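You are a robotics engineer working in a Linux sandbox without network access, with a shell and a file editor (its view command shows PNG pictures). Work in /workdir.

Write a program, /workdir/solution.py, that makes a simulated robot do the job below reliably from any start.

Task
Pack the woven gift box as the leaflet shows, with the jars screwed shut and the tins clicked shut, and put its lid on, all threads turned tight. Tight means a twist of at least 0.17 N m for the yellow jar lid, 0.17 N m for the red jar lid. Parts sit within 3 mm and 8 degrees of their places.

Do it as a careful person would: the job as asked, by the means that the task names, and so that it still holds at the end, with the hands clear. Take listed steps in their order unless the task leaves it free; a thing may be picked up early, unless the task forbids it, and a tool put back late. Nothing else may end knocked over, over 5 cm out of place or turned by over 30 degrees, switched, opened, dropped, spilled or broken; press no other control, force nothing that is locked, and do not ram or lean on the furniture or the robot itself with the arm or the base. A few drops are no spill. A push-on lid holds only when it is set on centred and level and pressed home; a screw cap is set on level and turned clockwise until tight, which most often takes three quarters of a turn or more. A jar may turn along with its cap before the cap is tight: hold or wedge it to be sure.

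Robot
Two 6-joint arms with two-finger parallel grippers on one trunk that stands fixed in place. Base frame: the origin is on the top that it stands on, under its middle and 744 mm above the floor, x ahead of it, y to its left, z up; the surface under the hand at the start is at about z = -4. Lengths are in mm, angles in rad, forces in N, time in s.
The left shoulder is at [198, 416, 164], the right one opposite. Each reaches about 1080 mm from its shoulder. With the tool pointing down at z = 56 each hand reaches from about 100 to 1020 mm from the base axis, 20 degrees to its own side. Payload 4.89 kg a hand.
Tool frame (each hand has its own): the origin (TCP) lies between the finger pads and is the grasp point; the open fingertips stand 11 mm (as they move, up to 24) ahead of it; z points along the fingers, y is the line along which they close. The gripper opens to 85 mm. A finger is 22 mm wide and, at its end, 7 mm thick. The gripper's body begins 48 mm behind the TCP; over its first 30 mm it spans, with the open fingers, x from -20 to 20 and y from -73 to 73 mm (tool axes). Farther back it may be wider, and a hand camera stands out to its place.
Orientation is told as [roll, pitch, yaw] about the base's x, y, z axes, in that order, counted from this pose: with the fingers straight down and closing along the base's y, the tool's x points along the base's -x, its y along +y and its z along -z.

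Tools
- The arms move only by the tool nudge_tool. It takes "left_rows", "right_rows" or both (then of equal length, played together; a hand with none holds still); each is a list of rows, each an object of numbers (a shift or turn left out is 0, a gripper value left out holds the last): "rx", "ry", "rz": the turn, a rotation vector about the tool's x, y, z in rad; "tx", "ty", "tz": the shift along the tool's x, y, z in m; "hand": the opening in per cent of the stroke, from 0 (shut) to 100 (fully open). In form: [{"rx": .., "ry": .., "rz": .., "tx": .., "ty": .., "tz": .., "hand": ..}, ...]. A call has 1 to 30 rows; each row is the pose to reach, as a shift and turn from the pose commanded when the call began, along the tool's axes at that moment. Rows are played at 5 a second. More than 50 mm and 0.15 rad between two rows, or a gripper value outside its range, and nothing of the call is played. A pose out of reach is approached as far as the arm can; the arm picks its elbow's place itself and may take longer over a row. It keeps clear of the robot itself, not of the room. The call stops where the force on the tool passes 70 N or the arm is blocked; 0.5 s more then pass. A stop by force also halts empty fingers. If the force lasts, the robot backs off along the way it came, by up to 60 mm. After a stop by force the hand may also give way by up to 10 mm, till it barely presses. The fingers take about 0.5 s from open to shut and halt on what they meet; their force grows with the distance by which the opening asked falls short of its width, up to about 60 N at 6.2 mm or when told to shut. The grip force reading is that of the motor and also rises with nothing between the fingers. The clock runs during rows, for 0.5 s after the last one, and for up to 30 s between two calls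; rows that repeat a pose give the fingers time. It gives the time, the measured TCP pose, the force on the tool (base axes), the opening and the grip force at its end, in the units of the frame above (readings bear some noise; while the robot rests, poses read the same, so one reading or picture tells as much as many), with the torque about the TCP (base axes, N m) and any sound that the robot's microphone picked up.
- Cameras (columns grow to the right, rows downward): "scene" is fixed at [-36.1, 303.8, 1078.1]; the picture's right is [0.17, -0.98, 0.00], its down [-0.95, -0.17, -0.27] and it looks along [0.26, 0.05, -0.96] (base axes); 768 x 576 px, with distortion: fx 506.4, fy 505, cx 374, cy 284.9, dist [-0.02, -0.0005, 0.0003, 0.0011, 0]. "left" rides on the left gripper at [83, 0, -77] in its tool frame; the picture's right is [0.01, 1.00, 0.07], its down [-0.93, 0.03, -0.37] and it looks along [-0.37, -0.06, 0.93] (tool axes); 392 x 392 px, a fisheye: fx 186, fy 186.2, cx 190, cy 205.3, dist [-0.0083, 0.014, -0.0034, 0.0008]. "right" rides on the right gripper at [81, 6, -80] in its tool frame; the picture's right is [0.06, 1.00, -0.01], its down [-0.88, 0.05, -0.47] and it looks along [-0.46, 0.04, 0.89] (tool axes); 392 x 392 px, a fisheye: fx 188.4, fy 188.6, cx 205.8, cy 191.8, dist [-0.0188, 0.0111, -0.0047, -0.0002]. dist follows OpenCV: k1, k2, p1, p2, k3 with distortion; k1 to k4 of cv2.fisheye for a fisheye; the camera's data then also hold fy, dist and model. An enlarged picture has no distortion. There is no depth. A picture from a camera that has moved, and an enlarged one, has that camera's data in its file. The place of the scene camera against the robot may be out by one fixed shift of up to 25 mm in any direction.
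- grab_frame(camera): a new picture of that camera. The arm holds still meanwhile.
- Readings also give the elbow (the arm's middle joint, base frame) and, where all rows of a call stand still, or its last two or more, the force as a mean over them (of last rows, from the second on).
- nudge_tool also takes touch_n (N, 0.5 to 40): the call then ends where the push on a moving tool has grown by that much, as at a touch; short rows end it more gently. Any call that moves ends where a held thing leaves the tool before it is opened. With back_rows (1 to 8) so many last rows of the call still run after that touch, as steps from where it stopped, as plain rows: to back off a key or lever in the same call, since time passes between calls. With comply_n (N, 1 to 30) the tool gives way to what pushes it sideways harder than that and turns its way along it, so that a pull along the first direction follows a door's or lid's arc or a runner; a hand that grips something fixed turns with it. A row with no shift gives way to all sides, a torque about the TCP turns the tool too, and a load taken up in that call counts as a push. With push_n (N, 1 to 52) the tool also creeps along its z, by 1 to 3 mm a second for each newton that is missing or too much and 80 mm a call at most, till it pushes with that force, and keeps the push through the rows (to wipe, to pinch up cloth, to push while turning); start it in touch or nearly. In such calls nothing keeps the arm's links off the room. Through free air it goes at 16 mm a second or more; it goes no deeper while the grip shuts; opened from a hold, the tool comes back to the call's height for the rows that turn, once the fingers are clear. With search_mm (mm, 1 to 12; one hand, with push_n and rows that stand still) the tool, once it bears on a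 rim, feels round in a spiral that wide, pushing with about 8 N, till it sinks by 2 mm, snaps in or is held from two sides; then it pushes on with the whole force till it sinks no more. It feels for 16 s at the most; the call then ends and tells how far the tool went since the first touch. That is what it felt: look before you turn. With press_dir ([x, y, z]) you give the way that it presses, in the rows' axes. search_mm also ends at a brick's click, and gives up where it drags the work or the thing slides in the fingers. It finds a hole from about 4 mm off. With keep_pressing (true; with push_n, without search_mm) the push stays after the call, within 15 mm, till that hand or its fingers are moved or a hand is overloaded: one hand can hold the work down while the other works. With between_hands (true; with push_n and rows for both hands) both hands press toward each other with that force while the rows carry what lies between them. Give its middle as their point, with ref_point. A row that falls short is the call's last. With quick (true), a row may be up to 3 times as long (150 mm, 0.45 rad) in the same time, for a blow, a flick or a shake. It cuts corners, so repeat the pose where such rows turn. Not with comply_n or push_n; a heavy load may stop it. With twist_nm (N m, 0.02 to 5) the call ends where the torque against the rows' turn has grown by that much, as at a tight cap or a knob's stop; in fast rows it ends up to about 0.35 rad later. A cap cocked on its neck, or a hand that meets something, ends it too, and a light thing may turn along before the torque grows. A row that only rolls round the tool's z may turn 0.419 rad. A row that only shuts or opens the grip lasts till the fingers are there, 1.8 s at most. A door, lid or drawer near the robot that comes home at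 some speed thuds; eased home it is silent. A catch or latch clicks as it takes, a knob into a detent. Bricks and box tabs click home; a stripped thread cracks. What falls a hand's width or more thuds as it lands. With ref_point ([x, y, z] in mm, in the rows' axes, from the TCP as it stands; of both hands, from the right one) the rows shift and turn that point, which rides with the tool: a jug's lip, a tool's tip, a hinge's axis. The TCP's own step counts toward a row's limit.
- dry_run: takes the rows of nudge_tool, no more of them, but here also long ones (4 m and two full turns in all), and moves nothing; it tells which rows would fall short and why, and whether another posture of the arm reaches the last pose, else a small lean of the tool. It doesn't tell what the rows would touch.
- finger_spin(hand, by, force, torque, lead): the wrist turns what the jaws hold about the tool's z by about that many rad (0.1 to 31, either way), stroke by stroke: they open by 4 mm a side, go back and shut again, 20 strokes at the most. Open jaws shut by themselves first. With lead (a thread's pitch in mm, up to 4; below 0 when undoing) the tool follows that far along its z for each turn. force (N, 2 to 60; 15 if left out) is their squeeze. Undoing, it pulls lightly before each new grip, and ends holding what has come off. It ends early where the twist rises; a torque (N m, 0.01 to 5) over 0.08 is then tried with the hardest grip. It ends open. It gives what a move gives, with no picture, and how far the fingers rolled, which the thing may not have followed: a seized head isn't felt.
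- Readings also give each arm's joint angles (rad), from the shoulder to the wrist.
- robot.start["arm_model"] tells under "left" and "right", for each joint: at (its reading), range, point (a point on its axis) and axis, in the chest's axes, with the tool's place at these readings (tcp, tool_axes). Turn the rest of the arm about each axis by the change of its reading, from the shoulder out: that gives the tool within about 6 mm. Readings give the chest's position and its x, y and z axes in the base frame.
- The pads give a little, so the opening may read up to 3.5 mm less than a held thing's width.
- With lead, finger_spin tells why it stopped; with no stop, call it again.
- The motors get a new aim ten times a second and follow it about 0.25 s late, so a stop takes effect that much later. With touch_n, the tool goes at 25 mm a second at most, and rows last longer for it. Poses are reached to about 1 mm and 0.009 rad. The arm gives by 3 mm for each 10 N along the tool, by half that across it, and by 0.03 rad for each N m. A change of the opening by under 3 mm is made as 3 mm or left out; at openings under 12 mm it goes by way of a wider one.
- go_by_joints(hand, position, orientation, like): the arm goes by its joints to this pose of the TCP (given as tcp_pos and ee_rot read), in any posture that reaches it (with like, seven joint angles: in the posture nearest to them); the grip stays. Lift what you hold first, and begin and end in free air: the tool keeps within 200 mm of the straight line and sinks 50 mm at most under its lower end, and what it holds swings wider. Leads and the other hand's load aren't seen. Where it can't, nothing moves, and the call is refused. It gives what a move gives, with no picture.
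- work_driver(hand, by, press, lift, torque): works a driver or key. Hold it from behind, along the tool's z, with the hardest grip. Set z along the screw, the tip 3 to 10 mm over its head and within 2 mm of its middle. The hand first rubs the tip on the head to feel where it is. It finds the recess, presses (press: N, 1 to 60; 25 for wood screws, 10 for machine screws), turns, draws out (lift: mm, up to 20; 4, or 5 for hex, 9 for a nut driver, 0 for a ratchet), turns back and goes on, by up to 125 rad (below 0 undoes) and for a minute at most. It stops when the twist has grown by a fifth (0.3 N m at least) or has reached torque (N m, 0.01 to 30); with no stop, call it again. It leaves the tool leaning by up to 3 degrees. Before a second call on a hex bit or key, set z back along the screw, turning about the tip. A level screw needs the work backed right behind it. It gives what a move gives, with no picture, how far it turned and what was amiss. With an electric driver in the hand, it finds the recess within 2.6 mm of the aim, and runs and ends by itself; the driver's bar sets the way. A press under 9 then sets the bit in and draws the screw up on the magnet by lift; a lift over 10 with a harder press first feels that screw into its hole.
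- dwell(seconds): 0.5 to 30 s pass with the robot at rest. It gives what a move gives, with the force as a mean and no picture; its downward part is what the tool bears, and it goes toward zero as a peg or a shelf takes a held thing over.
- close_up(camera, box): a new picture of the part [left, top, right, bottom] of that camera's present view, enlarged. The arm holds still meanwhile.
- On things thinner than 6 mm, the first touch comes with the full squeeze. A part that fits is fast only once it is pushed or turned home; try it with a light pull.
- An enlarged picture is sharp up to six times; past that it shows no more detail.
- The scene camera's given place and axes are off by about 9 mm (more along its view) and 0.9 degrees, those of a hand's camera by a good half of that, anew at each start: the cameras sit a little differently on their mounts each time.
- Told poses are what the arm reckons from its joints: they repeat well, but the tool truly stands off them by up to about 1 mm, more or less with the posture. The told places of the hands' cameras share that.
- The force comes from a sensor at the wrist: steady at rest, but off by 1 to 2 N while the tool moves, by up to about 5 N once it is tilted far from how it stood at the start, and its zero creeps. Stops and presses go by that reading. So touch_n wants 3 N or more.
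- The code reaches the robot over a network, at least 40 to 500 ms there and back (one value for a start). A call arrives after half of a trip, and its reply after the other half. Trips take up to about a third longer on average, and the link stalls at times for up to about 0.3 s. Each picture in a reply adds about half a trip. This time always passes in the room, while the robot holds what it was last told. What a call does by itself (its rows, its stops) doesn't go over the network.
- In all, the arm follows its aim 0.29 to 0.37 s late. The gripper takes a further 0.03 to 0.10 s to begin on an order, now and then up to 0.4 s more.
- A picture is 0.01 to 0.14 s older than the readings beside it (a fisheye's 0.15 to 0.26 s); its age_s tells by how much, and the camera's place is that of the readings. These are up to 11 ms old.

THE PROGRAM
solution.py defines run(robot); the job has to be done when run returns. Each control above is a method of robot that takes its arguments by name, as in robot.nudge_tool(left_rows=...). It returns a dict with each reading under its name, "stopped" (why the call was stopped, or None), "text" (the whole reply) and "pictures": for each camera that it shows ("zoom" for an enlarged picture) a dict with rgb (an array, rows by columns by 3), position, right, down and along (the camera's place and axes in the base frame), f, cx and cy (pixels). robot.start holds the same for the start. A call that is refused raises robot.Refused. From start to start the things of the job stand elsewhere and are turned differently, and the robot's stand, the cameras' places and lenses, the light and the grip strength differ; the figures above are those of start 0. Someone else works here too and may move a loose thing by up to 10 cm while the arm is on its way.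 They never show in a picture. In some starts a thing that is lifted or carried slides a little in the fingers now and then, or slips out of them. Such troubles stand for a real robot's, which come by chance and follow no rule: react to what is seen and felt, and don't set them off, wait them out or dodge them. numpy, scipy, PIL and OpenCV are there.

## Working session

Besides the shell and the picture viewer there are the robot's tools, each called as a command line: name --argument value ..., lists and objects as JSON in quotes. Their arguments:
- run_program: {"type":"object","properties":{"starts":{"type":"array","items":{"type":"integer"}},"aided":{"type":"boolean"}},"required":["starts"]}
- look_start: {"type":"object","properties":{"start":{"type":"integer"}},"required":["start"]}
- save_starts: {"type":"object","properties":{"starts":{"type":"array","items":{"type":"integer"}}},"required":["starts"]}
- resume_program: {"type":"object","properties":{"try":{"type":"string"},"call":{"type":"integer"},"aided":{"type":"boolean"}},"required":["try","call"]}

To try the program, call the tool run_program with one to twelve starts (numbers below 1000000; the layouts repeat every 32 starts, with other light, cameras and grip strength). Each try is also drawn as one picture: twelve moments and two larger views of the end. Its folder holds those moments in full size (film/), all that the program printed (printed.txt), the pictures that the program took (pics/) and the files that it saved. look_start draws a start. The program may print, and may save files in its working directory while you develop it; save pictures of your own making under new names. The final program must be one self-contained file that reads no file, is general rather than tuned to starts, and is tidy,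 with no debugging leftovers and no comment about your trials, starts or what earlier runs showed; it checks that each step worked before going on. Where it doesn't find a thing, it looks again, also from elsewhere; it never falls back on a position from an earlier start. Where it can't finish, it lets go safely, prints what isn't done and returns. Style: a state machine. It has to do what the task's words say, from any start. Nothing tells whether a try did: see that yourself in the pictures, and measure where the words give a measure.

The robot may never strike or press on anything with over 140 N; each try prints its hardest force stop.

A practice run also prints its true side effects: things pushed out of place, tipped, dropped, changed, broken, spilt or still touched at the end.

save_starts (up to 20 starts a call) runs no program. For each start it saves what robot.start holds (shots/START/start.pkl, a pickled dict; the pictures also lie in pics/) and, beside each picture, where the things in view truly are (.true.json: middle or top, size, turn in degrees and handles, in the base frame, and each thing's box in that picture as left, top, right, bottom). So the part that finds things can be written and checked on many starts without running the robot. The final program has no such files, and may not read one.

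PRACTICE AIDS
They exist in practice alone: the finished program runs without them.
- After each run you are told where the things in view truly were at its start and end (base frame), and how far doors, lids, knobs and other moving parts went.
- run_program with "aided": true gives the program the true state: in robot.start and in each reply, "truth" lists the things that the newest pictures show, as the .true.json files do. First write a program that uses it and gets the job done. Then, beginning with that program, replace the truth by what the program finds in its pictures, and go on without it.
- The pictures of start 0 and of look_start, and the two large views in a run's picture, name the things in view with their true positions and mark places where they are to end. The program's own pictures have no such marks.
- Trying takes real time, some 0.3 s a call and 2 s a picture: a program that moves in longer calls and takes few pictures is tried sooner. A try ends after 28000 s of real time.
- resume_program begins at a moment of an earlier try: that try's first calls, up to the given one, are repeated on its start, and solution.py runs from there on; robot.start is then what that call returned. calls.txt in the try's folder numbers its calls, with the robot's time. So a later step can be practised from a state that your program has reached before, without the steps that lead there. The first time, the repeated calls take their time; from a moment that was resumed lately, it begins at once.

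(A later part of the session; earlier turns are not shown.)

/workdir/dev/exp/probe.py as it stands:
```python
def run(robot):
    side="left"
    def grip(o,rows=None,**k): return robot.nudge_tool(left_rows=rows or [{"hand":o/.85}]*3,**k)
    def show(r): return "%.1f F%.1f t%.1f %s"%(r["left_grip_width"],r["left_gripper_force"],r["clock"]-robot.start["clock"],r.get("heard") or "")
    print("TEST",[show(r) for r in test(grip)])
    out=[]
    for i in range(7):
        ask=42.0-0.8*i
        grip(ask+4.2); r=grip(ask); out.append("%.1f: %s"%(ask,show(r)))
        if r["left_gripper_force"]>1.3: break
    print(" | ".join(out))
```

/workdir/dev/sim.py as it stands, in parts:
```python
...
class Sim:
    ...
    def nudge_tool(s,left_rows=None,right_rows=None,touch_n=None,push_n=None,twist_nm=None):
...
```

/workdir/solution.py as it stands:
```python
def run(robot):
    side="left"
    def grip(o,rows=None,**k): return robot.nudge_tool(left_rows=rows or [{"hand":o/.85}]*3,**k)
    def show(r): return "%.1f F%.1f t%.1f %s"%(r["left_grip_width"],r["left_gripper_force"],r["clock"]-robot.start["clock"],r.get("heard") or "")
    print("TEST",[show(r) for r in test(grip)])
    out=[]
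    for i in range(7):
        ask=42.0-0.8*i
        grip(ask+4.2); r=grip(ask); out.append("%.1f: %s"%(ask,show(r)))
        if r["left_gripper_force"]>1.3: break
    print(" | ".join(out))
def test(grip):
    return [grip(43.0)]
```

resume_program --try "037_start347" --call 650

```text
start 347: the program ran to its end; ended at 1340 s after 3 calls; force stops 0; side effects: gift lemongrass is still touched; picture: runs/045_start347/film.png
truly, at the start (base frame, mm): woven gift box middle [176.0, 92.0, 26.0], turned -173.0 degrees; woven lid middle [425.0, -169.0, 45.0], turned -94.0 degrees; long divider middle [477.0, 129.0, 27.0], turned 82.0 degrees; short divider middle [405.0, 140.0, 27.0], turned 82.0 degrees; short divider middle [441.0, 135.0, 27.0], turned 82.0 degrees; yellow turmeric jar middle [346.0, 389.0, 38.0], turned 154.0 degrees; red ginger jar middle [119.0, -115.0, 38.0], turned -148.0 degrees; green fingerroot tin middle [447.0, 508.0, 38.0], turned 0.0 degrees; blue galangal tin middle [214.0, 309.0, 38.0], turned 85.0 degrees; white tea carton middle [251.0, -179.0, 40.0], turned 36.0 degrees; purple tea carton middle [321.0, 173.0, 40.0], turned -100.0 degrees; yellow jar lid middle [355.0, 308.0, 8.0], turned -96.0 degrees; red jar lid middle [299.0, 516.0, 8.0], turned 74.0 degrees; green tin lid middle [158.0, 493.0, 8.0], turned 26.0 degrees; blue tin lid middle [111.0, 272.0, 8.0], turned 141.0 degrees; pan carrier middle [353.0, 770.0, 5.0], turned -87.0 degrees
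truly, at the end (base frame, mm): woven gift box middle [175.0, 90.0, 26.0], turned -173.0 degrees; woven lid middle [425.0, -169.0, 45.0], turned -94.0 degrees; long divider middle [175.0, 91.0, 27.0], turned -173.0 degrees; short divider middle [145.0, 87.0, 27.0], turned -83.0 degrees; short divider middle [206.0, 95.0, 27.0], turned 97.0 degrees; yellow turmeric jar middle [233.0, 128.0, 44.0], turned 139.0 degrees; red ginger jar middle [110.0, 114.0, 44.0], turned 170.0 degrees; green fingerroot tin middle [241.0, 67.0, 44.0], turned 22.0 degrees; blue galangal tin middle [117.0, 54.0, 44.0], turned -42.0 degrees; white tea carton middle [250.0, -179.0, 40.0], turned 36.0 degrees; purple tea carton middle [179.0, 59.0, 45.0], turned -173.0 degrees; yellow jar lid middle [233.0, 128.0, 78.0], turned 179.0 degrees; red jar lid middle [110.0, 114.0, 78.0], turned 143.0 degrees; green tin lid middle [241.0, 67.0, 78.0], turned -41.0 degrees; blue tin lid middle [117.0, 54.0, 78.0], turned -167.0 degrees; cone burr middle [333.0, -311.0, 19.0], turned -46.0 degrees
TEST ['43.2 F0.5 t1.4 ']
42.0: 42.8 F2.8 t4.1
```

```bash
cd /workdir && cp dev/exp/probe.py solution.py; cat >> solution.py <<'E'
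def test(grip):
    out=[]
    for i in range(30):
        out.append(grip(41.93))
        if out[-1].get("heard") or out[-1]["left_grip_width"]<42: break
        grip(46.1)
    return out
E
```

```text
(no output)
```

resume_program --try "037_start347" --call 650

```text
start 347: the program ran to its end; ended at 1424 s after 62 calls; force stops 0; side effects: gift lemongrass is still touched; picture: runs/046_start347/film.png
truly, at the start (base frame, mm): woven gift box middle [176.0, 92.0, 26.0], turned -173.0 degrees; woven lid middle [425.0, -169.0, 45.0], turned -94.0 degrees; long divider middle [477.0, 129.0, 27.0], turned 82.0 degrees; short divider middle [405.0, 140.0, 27.0], turned 82.0 degrees; short divider middle [441.0, 135.0, 27.0], turned 82.0 degrees; yellow turmeric jar middle [346.0, 389.0, 38.0], turned 154.0 degrees; red ginger jar middle [119.0, -115.0, 38.0], turned -148.0 degrees; green fingerroot tin middle [447.0, 508.0, 38.0], turned 0.0 degrees; blue galangal tin middle [214.0, 309.0, 38.0], turned 85.0 degrees; white tea carton middle [251.0, -179.0, 40.0], turned 36.0 degrees; purple tea carton middle [321.0, 173.0, 40.0], turned -100.0 degrees; yellow jar lid middle [355.0, 308.0, 8.0], turned -96.0 degrees; red jar lid middle [299.0, 516.0, 8.0], turned 74.0 degrees; green tin lid middle [158.0, 493.0, 8.0], turned 26.0 degrees; blue tin lid middle [111.0, 272.0, 8.0], turned 141.0 degrees; pan carrier middle [353.0, 770.0, 5.0], turned -87.0 degrees
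truly, at the end (base frame, mm): woven gift box middle [175.0, 90.0, 26.0], turned -173.0 degrees; woven lid middle [425.0, -169.0, 45.0], turned -94.0 degrees; long divider middle [175.0, 91.0, 27.0], turned -173.0 degrees; short divider middle [145.0, 87.0, 27.0], turned -83.0 degrees; short divider middle [206.0, 95.0, 27.0], turned 97.0 degrees; yellow turmeric jar middle [233.0, 128.0, 44.0], turned 139.0 degrees; red ginger jar middle [110.0, 114.0, 44.0], turned 170.0 degrees; green fingerroot tin middle [241.0, 67.0, 44.0], turned 22.0 degrees; blue galangal tin middle [117.0, 54.0, 44.0], turned -42.0 degrees; white tea carton middle [251.0, -179.0, 41.0], turned 36.0 degrees; purple tea carton middle [179.0, 59.0, 45.0], turned -173.0 degrees; yellow jar lid middle [233.0, 128.0, 78.0], turned 179.0 degrees; red jar lid middle [110.0, 114.0, 78.0], turned 143.0 degrees; green tin lid middle [241.0, 67.0, 78.0], turned -41.0 degrees; blue tin lid middle [117.0, 54.0, 78.0], turned -167.0 degrees; cone burr middle [333.0, -311.0, 19.0], turned -46.0 degrees
TEST ['42.8 F2.7 t1.4 ', '42.8 F1.0 t4.3 ', '42.8 F2.7 t7.1 ', '42.8 F1.4 t10.1 ', '42.8 F2.9 t12.9 ', '42.8 F1.4 t15.8 ', '42.8 F2.8 t18.6 ', '42.8 F1.2 t21.6 ', '42.8 F3.3 t24.4 ', '42.8 F1.5 t27.8 ', '42.8 F3.1 t30.5 ', '42.8 F1.3 t33.5 ', '42.8 F3.0 t36.3 ', '42.8 F0.9 t39.3 ', '42.8 F3.0 t42.0 ', '42.8 F1.0 t44.8 ', '42.8 F2.7 t47.6 ', '42.8 F1.7 t50.6 ', '42.8 F2.3 t53.3 ', '42.8 F1.2 t56.1 ', '42.8 F3.6 t58.9 ', '42.8 F1.2 t61.8 ', '42.8 F2.7 t64.6 ', '42.8 F1.1 t67.6 ', '42.8 F3.2 t70.4 ', '42.8 F1.1 t73.4 ', '42.8 F3.3 t76.1 ', '42.8 F1.6 t78.9 ', '42.8 F2.3 t81.7 ', '42.8 F1.5 t84.7 ']
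42.0: 42.8 F2.4 t88.8
```

```bash
cd /workdir; cat > solution.py <<'E'
def run(robot):
    def grip(o): return robot.nudge_tool(left_rows=[{"hand":o/.85}]*3)
    for D in (3.3,4.2,4.6,5.2):
        out=[]
        for i in range(12):
            grip(43.1+D); r=grip(43.1); out.append("%.1f%s"%(r["left_gripper_force"],r.get("heard") or ""))
        print(D," ".join(out))
    for far in (61,58,55,53,50,48):
        grip(far); ask=43.1+0.4; out=[]
        while ask>41:
            grip(ask+3.3); r=grip(ask); out.append("%.1f%s"%(r["left_gripper_force"],r.get("heard") or ""))
            if r["left_gripper_force"]>2.7: break
            ask-=0.2
        print("from",far,"ask %.1f"%ask,r["left_grip_width"]," ".join(out))
E
```

```text
(no output)
```

resume_program --try "037_start347" --call 650

```text
start 347: the program ran to its end; ended at 1648 s after 216 calls; force stops 0; side effects: gift lemongrass is still touched; picture: runs/047_start347/film.png
truly, at the start (base frame, mm): woven gift box middle [176.0, 92.0, 26.0], turned -173.0 degrees; woven lid middle [425.0, -169.0, 45.0], turned -94.0 degrees; long divider middle [477.0, 129.0, 27.0], turned 82.0 degrees; short divider middle [405.0, 140.0, 27.0], turned 82.0 degrees; short divider middle [441.0, 135.0, 27.0], turned 82.0 degrees; yellow turmeric jar middle [346.0, 389.0, 38.0], turned 154.0 degrees; red ginger jar middle [119.0, -115.0, 38.0], turned -148.0 degrees; green fingerroot tin middle [447.0, 508.0, 38.0], turned 0.0 degrees; blue galangal tin middle [214.0, 309.0, 38.0], turned 85.0 degrees; white tea carton middle [251.0, -179.0, 40.0], turned 36.0 degrees; purple tea carton middle [321.0, 173.0, 40.0], turned -100.0 degrees; yellow jar lid middle [355.0, 308.0, 8.0], turned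 -96.0 degrees; red jar lid middle [299.0, 516.0, 8.0], turned 74.0 degrees; green tin lid middle [158.0, 493.0, 8.0], turned 26.0 degrees; blue tin lid middle [111.0, 272.0, 8.0], turned 141.0 degrees; pan carrier middle [353.0, 770.0, 5.0], turned -87.0 degrees
truly, at the end (base frame, mm): woven gift box middle [175.0, 90.0, 26.0], turned -173.0 degrees; woven lid middle [425.0, -169.0, 45.0], turned -94.0 degrees; long divider middle [175.0, 91.0, 27.0], turned -173.0 degrees; short divider middle [145.0, 87.0, 27.0], turned -83.0 degrees; short divider middle [206.0, 95.0, 27.0], turned 97.0 degrees; yellow turmeric jar middle [233.0, 128.0, 44.0], turned 139.0 degrees; red ginger jar middle [110.0, 114.0, 44.0], turned 170.0 degrees; green fingerroot tin middle [241.0, 67.0, 44.0], turned 22.0 degrees; blue galangal tin middle [117.0, 54.0, 44.0], turned -42.0 degrees; white tea carton middle [251.0, -179.0, 40.0], turned 36.0 degrees; purple tea carton middle [179.0, 59.0, 45.0], turned -173.0 degrees; yellow jar lid middle [233.0, 128.0, 78.0], turned 179.0 degrees; red jar lid middle [110.0, 114.0, 78.0], turned 143.0 degrees; green tin lid middle [241.0, 67.0, 78.0], turned -41.0 degrees; blue tin lid middle [117.0, 54.0, 78.0], turned -167.0 degrees; cone burr middle [333.0, -311.0, 19.0], turned -46.0 degrees
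3.3 0.4 0.7 0.1 0.1 0.1 0.0 0.1 0.0 0.1 0.0 0.0 0.1
4.2 0.1 0.2 0.0 0.1 0.1 0.0 0.1 0.1 0.2 0.0 0.0 0.1
4.6 0.1 0.0 0.0 0.1 0.1 0.2 0.0 0.0 0.1 0.0 0.1 0.1
5.2 0.1 0.1 0.1 0.1 0.0 0.0 0.1 0.0 0.1 0.0 0.2 0.1
from 61 ask 41.5 42.8 0.0 0.0 0.1 0.0 0.0 1.7 0.9 2.1 1.5 2.7 3.9
from 58 ask 41.9 42.8 0.0 0.0 0.0 0.0 2.0 0.8 2.4 1.3 3.0
from 55 ask 41.9 42.8 0.1 0.0 0.0 0.2 1.4 1.1 2.2 1.2 2.9
from 53 ask 41.7 42.3 0.1 0.1 0.1 0.0 1.1 0.7 2.6 1.0 2.6 3.3
from 50 ask 41.9 42.8 0.0 0.0 0.0 0.0 1.3 0.7 1.0 1.8 3.7
from 48 ask 41.9 42.8 0.0 0.1 0.1 0.1 2.2 0.8 2.4 0.8 2.8
```

```bash
cd /workdir && ls dev dev/src && grep -n "def pinch" -A45 dev/src/20_arms.py && grep -n "pinch" dev/src/*.py
```

```text
dev:
build.sh
cal0.py
cal1.py
cal2.py
d1.py
d2.py
d3.py
d4.py
d5.py
d6.py
d7.py
d8.py
d9.py
drift.py
ed.py
end035.py
exp
f1.py
f2.py
f3.py
f4.py
g0.py
g1.py
g2.py
h1.py
hv.py
k1.py
k2.py
k3.py
k4.py
kin0.py
l0.py
l1.py
l2.py
layouts.py
lf.py
lg.sh
lib.py
lint.py
meas.py
mont.py
p1.py
p2.py
push.py
reach.py
seq.py
sim.py
slides.py
solution_035.py
solution_037.py
src
src_020
src_031
sum.sh
t1.py
t2.py
t3.py
tile.py
turns.py

dev/src:
10_head.py
20_arms.py
30_camera.py
40_edges.py
50_things.py
60_finder.py
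70_bench.py
80_grasps.py
85_hold.py
90_packer.py
531:    def pinch(self, arm, width):
532-        """Closes on a frail thing from close by, each time a little further, until it is just held."""
533-        squeeze = 1.1
534-        while squeeze < 4.5:
535-            self.grip(arm, width + 3)
536-            self.grip(arm, width - squeeze)
537-            if arm.squeeze > 2.7:
538-                return
539-            squeeze += 0.3 if arm.squeeze < 0.7 else 0.07
540-
541-    def unfold(self, arm):
542-        """Brings an arm that stands in another posture into the one that is planned with."""
543-        for park in self.parks(arm):
544-            if arm.in_posture:
545-                return
546-            self.follow(arm, straight(arm.aim, arm.aim.at_height(max(arm.aim.pos[2], CRUISE))))
547-            orientation = Rotation.from_matrix(park.rot @ FINGERS_DOWN).as_euler("xyz")
548-            with suppress(Setback):
549-                self.call("go_by_joints", hand=arm.side, position=park.pos.tolist(),
550-                          orientation=orientation.tolist(), like=np.insert(arm.solve(*park), 2, 0.0).tolist())
551-                self.forget_aim(arm)
552-        raise Setback(f"the {arm.side} arm cannot be brought into its working posture")
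553-
554-
dev/src/20_arms.py:531:    def pinch(self, arm, width):
dev/src/85_hold.py:180:        rig.pinch(arm, grasp.width)
```

```bash
cd /workdir; wc -l dev/src/*.py; cat dev/ed.py dev/build.sh
```

```text
   159 dev/src/10_head.py
   554 dev/src/20_arms.py
   196 dev/src/30_camera.py
   148 dev/src/40_edges.py
   256 dev/src/50_things.py
   138 dev/src/60_finder.py
   316 dev/src/70_bench.py
   197 dev/src/80_grasps.py
   227 dev/src/85_hold.py
   321 dev/src/90_packer.py
  2512 total
import re,sys
def sub(f,a,b):
    p='/workdir/dev/src/'+f if '/' not in f else f; s=open(p).read(); assert s.count(a)==1,(f,s.count(a),a[:60]); open(p,'w').write(s.replace(a,b))
def fn(f,name,new,n=None):
    "replace a whole def (with decorators kept)"
    p='/workdir/dev/src/'+f if '/' not in f else f; L=open(p).read().split('\n'); I=[i for i,l in enumerate(L) if re.match(r'\s*def %s\('%name,l)]; assert len(I)==1 or n is not None,(name,I); i=I[n or 0]
    ind=len(L[i])-len(L[i].lstrip()); j=i+1
    while j<len(L) and (not L[j].strip() or len(L[j])-len(L[j].lstrip())>ind): j+=1
    k=j
    while not L[j-1].strip(): j-=1
    if new.strip(): L[i:j]=new.strip('\n').split('\n')
    else: L[i:k]=[]
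    open(p,'w').write('\n'.join(L))
#!/bin/bash
# build.sh [extra files...] -> solution.py
cd /workdir; cat dev/src/*.py "$@" > solution.py; python3 -m py_compile solution.py && wc -l solution.py
```

```bash
cd /workdir && cat dev/src/85_hold.py; sed -n 470,541p dev/src/20_arms.py
```

```text
# ---------------------------------------------------------------- working with a held thing

SEATED = 2.5                  # a thing that touches down within this of its height is home
DIP = 4.2                     # by which a divider's first corner goes ahead of its middle
CAP_SINKS = 4.0               # a centred cap goes at least this far over its neck before it touches
SNUG, TIGHT, TIGHT_ENOUGH = 0.09, 0.26, 0.2       # twists in N m


class Hold:
    """A thing in a hand, how it sits there, and what the hand can do with it."""

    def __init__(self, bench, grasp, thing):
        self.bench, self.rig, self.grasp, self.arm = bench, bench.rig, grasp, grasp.arm
        self.thing = bench.held = thing
        self.origin = thing.pose
        planned = grasp.local.inverse()
        self.first_grip = planned.shifted((self.arm.pose.to_local(thing.pose.pos) - planned.pos) * [1, 0, 1])
        self.set_grip(self.first_grip)
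        self.first_shift = None
        self.askew = False        # whether it has to be set down and taken anew
        self.misses = 0

    @property
    def pose(self):
        return self.arm.pose @ self.grip

    @property
    def firm(self):
        """Whether the fingers press on something as wide as the thing."""
        width = self.grasp.width
        return max(width - 4, 1.0) < self.arm.opening < width + 1.8 and self.arm.squeeze > 1

    def tool_for(self, pose):
        return pose @ self.grip.inverse()

    def height_over(self, pose):
        return self.pose.pos[2] - pose.pos[2]

    def seen_shift(self):
        """How far the thing is seen to sit off its first place in the fingers; None if it is not seen.

        The further off it seems to be, the more clearly it has to show.
        """
        thing, tool = self.thing, self.arm.pose
        thing.pose = tool @ self.first_grip
        pictures, screens = [self.bench.photo(self.arm, thing, 10)], self.bench.screens(thing)
        shifts = lattice(6 * tool.rot[:, 0], 10 * tool.rot[:, 2], 0.6) + 3 * tool.rot[:, 2]
        pose = search_edges(pictures, thing.shape.edges, thing.pose, thing.scale, shifts, [0 * UP],
                            0.5, screens)
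        fit = fit_edges(pictures, thing.shape.edges, pose, thing.scale,
                        freedoms((1, 1, 2), axes=tool.rot), screens=screens)
        shift = (fit.pose.pos - thing.pose.pos) @ tool.rot * [1, 0, 1]
        return shift if fit.support > LEAST_SUPPORT + 0.04 * norm(shift) else None

    def check_grip(self):
        """Feels whether the thing is still held; a cap has to sit true, so it is also looked at."""
        if not self.firm:
            raise Slipped(f"the fingers do not hold the {self.thing.name}")
        if self.thing.shape not in CAPS or self.origin.tips or self.grasp.local.lean > 0.1:
            return
        shift = self.seen_shift()
        if self.first_shift is None:
            self.first_shift = np.zeros(3) if shift is None or norm(shift) > 2.5 else shift
        elif shift is None:
            self.askew = True
            raise Setback(f"the {self.thing.name} does not sit right in the fingers")
        else:
            slide = shift - self.first_shift
            self.set_grip(self.first_grip.shifted(slide * (np.abs(slide) > 1.3)))

    def set_grip(self, grip):
        self.grip = grip
        self.arm.load = placed_balls(self.thing.shape.balls() * self.thing.scale, *grip)

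    def raise_to(self, z):
        """Lifts the thing's foot to this height, gently at first."""
        start = self.arm.aim
        rise = z - (start @ self.grip).pos[2]
        if rise > 0:
            self.rig.move(self.arm, start.shifted(rise * UP), step=15)

    def hover(self, target, z):
        """Brings the thing over its target, with its foot at this height."""
        self.bench.go(self.arm, self.tool_for(target.at_height(z)), then=[self.tool_for(target)], rest=3)

    def lower(self, target, force=4.0, step=3.0):
        """Goes down until the thing touches; returns how far over the target that is."""
        self.rig.move(self.arm, self.tool_for(target).at_height(self.arm.aim.pos[2]))
        self.rig.feel(self.arm, self.tool_for(target.shifted(-7 * UP)), force, step)
        return self.height_over(target)

    def put_down(self, target):
        """Sets the thing on the table. If nothing touches there, the fingers are as near to it."""
        self.hover(target, target.pos[2] + 30)
        self.rig.feel(self.arm, self.tool_for(target.shifted(-3 * UP)), 4)
        if self.height_over(target) > 22:
            self.arm.barred.append(self.tool_for(target))
            raise Setback(f"the {self.thing.name} met something over the table")

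    def press(self, *forces):
        """Pushes the thing down with these forces in turn, and eases off."""
        self.rig.bear(self.arm, self.arm.pose, forces)
        self.rig.ease_off(self.arm)

    def slot_in(self, target):
        """Dips one corner of a divider into the box, leads it to the wall, and levels it.

        The other corner first touches the rim, which tells how deep the divider sits in the fingers.
        """
        rig, arm, axes = self.rig, self.arm, self.tool_for(target).rot
        tilt = DIP / (self.thing.shape.half[0] * self.thing.scale)
        leeway = 1.5 * self.misses

        def pose(along, up, angle):
            place = target.pos + along * axes[:, 0] + (up + (RIM - FLOOR) * self.thing.scale) * UP
            return self.tool_for(Pose(place, turn(-angle * axes[:, 1]) @ target.rot))

        rig.move(arm, pose(-4 - leeway, 16, tilt))
        if not rig.feel(arm, pose(-4 - leeway, -DIP - 7, tilt), 3, 1.5):
            raise Setback("the divider did not touch the box's rim")
        self.set_grip(self.grip.shifted((arm.pose.pos[2] - pose(0, -DIP, tilt).pos[2]) * UP))
        rig.move(arm, pose(-4 - leeway, 0, tilt), step=2)
        rig.move(arm, pose(1.2 + leeway, 0, tilt), step=2)
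        if rig.feel(arm, pose(0.4 + leeway, -7, 0), 4, 1.5):
            raise Setback("the divider's end met the box")
        return self.lower(target.shifted((0.4 + leeway) * axes[:, 0]), 6)

    def set_on_neck(self, target):
        """Sets a cap over its neck; where it lands on the rim, tries a little to each side."""
        on_rim = self.thing.host.summit[2] - target.pos[2]
        for shift in [np.zeros(3)] + [1.3 * heading(angle) for angle in np.arange(5) * 0.8 * np.pi]:
            if self.lower(target.shifted(shift), step=1.5) < on_rim - CAP_SINKS:
                return
            self.rig.move(self.arm, self.arm.aim.shifted(3 * UP))
        raise Setback(f"the {self.thing.name} does not go over its neck")

    def run_down(self):
        """Turns a cap onto its thread, as far as the wrist goes or until it is snug."""
        room = self.rig.wrist_room(self.arm, self.arm.aim, -1, self.bench.packing())
        self.rig.twist(self.arm, (12, 12), SNUG, room, 0.14)

    def level_off(self):
        """Levels a push-on lid with a light push, and lifts it free, lest the opening jaws jolt it half shut."""
        self.press(10)
        if not self.rig.clicked:
            self.rig.move(self.arm, self.arm.aim.shifted(1.8 * UP))

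    def let_go(self):
        """Opens only a little, so that the thing stays put, and draws the fingers off it."""
        self.thing.pose = self.pose.at_rest()
        self.bench.held, self.arm.load = None, NO_LOAD
        gap = self.grasp.gap if self.askew else RELEASE_GAP
        self.rig.grip(self.arm, max(self.arm.opening, self.grasp.width, 9) + gap)
        self.rig.back_out(self.arm, self.arm.aim.ahead(-self.grasp.depth - 25), 8)


def take(bench, grasp, thing):
    """Looks at a thing from two places, and closes the fingers on it."""
    rig, arm, yaw = bench.rig, grasp.arm, grasp.tool(thing.pose).yaw
    height = max(thing.summit[2] + 140 + 0.8 * thing.shape.half[0], bench.table + 215)

    def approach():
        bench.go(arm, grasp.before(thing.pose), then=[grasp.tool(thing.pose)], rest=3)

    rig.grip(arm, grasp.opening)
    if grasp.local.lean > 0.1:
        bench.inspect(arm, [thing], yaw, height)
        approach()
    else:
        bench.view(arm, thing.summit, at_height(thing.summit, height), yaw)
        pictures = [bench.photo(arm, thing)]
        bench.measure(pictures, thing)
        approach()
        bench.measure(pictures + [bench.photo(arm, thing)], thing, doubt=4)
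    tool = grasp.tool(thing.pose)
    rig.move(arm, tool.ahead(-grasp.depth - 6), step=10)
    if rig.feel(arm, tool, 6, 4):
        raise Setback(f"the fingers met something at the {thing.name}")
    if thing.shape is CARTON:
        rig.pinch(arm, grasp.width)
    else:
        rig.grip(arm, max(grasp.width - thing.shape.squeeze, 0))
    return Hold(bench, grasp, thing)


# ---------------------------------------------------------------- fastening a lid that has been set on

def touch_lid(bench, arm, lid, opening, wind_back=False):
    """Sets both fingertips on top of a lid: so they push without relying on their grip."""
    rig, vessel = bench.rig, lid.host

    def tool(yaw):
        return Pose.down(vessel.summit + tip_ahead(opening) * UP, yaw)

    yaws = vessel.shape.turns()
    yaw = yaws[rig.strain(arm, [tool(yaw) for yaw in yaws], ignore=bench.packing()).argmin()]
    if wind_back:
        yaw += rig.wrist_room(arm, tool(yaw), 1, bench.packing())
    if not is_covered(bench.inspect(arm, [vessel], yaw, vessel.summit[2] + 150)[vessel], vessel):
        vessel.cover(None)
        raise Missing(lid)
    bench.go(arm, tool(yaw).shifted(25 * UP), then=[tool(yaw)], opening=opening, rest=2)
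    if not rig.feel(arm, tool(yaw).shifted(-4 * UP), 4):
        raise Setback(f"the fingertips missed the {lid.name}")


def tighten(bench, arm, lid, torque):
    """Turns a cap while the push on it wedges the jar against the box's floor; True once it is tight."""
    rig = bench.rig
    touch_lid(bench, arm, lid, lid.width - 12, wind_back=True)
    return rig.twist(arm, (18, 36, 52, 52), torque, rig.wrist_room(arm, arm.aim, -1, bench.packing()), 0.06)


def click_shut(bench, arm, lid):
    """Presses a push-on lid harder and harder until it has snapped."""
    rig = bench.rig
    touch_lid(bench, arm, lid, 0.0)
    line = arm.pose
    for force in (15, 26, 36, 45, 52, 52):
        rig.bear(arm, line, [force])
        if rig.clicked and force > 20:
            break
    rig.ease_off(arm)
    if not rig.clicked:
        raise Setback(f"the {lid.name} did not click")


            if gaps[0] > ROOMY or gaps.max() < gaps[0] + 1:
                break
            way.append(options[gaps.argmax()])
        self.arrive(arm, way)

    def withdraw(self, arm):
        """Takes an arm back to its own side, so that the other one is free to move."""
        way = next(filter(None, (self.plan(arm, park, arm.aim.pos[2]) for park in self.parks(arm))), None)
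        if way:
            self.arrive(arm, way)

    def feel(self, arm, goal, force, step=3.0):
        """Creeps toward goal; True if something was touched on the way."""
        stopped = self.follow(arm, straight(arm.aim, goal, step), touch_n=force)
        if stopped == FELL_SHORT:
            self.give_up(arm, goal, stopped)
        return stopped is not None

    def bear(self, arm, line, forces):
        """Pushes down with each force in turn. That bends the wrist, so it is steered back onto line."""
        ahead = heading(arm.mirror * arm.joints[0])
        for force in forces:
            bend = WRIST_GIVE * (force - arm.force[2])
            bent = Pose(arm.pose.pos + bend * TOOL_LENGTH * ahead,
                        turn(bend * np.cross(ahead, UP)) @ arm.pose.rot)
            miss = bent.inverse() @ line
            goal = arm.aim @ Pose(miss.pos * [1, 1, 0], turn(turn_vector(miss.rot) * [1, 1, 0]))
            stopped = self.follow(arm, straight(arm.aim, goal, 1.0), rest=4, push_n=force)
            if stopped or line.to_local(arm.pose.pos)[2] > 20:
                raise Setback(f"the push did not take ({stopped})")

    def ease_off(self, arm):
        """Takes the load off a tool that pushes, without moving it."""
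        self.follow(arm, straight(arm.aim, arm.pose, 4.0), rest=1)

    def wrist_room(self, arm, tool, way, ignore):
        """How far the hand can turn from this pose: 1 counter-clockwise, -1 clockwise."""
        angles = np.arange(0, 6.3, 0.1)
        poses = [tool.turned(way * angle) for angle in angles]
        gaps = self.gaps(arm, poses, load=NO_LOAD, ignore=ignore)
        return angles[max(np.argmin(gaps > min(gaps[0] - 2, 10)) - 1, 0)]

    def twist(self, arm, forces, limit, angle, pace):
        """Bears down and turns clockwise by up to angle; True if the twist reached limit."""
        count = int(angle / pace) + 1
        self.bear(arm, arm.pose, forces)
        slack = arm.torque[2]
        for part in np.array_split(np.full(count, angle / count), count // 27 + 1):
            rows = [arm.aim @ Pose.upright([0, 0, 0], turned) for turned in np.cumsum(part)]
            stopped = self.follow(arm, rows, rest=2, push_n=forces[-1],
                                  twist_nm=max(limit - (arm.torque[2] - slack), 0.03))
            if stopped and "torque" in stopped:
                return True
            if stopped:
                raise Setback(f"the turn was stopped ({stopped})")
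        self.ease_off(arm)
        return False

    def grip(self, arm, opening):
        self.follow(arm, [arm.aim], opening=opening, rest=2)

    def pinch(self, arm, width):
        """Closes on a frail thing from close by, each time a little further, until it is just held."""
        squeeze = 1.1
        while squeeze < 4.5:
            self.grip(arm, width + 3)
            self.grip(arm, width - squeeze)
            if arm.squeeze > 2.7:
                return
            squeeze += 0.3 if arm.squeeze < 0.7 else 0.07

    def unfold(self, arm):
```

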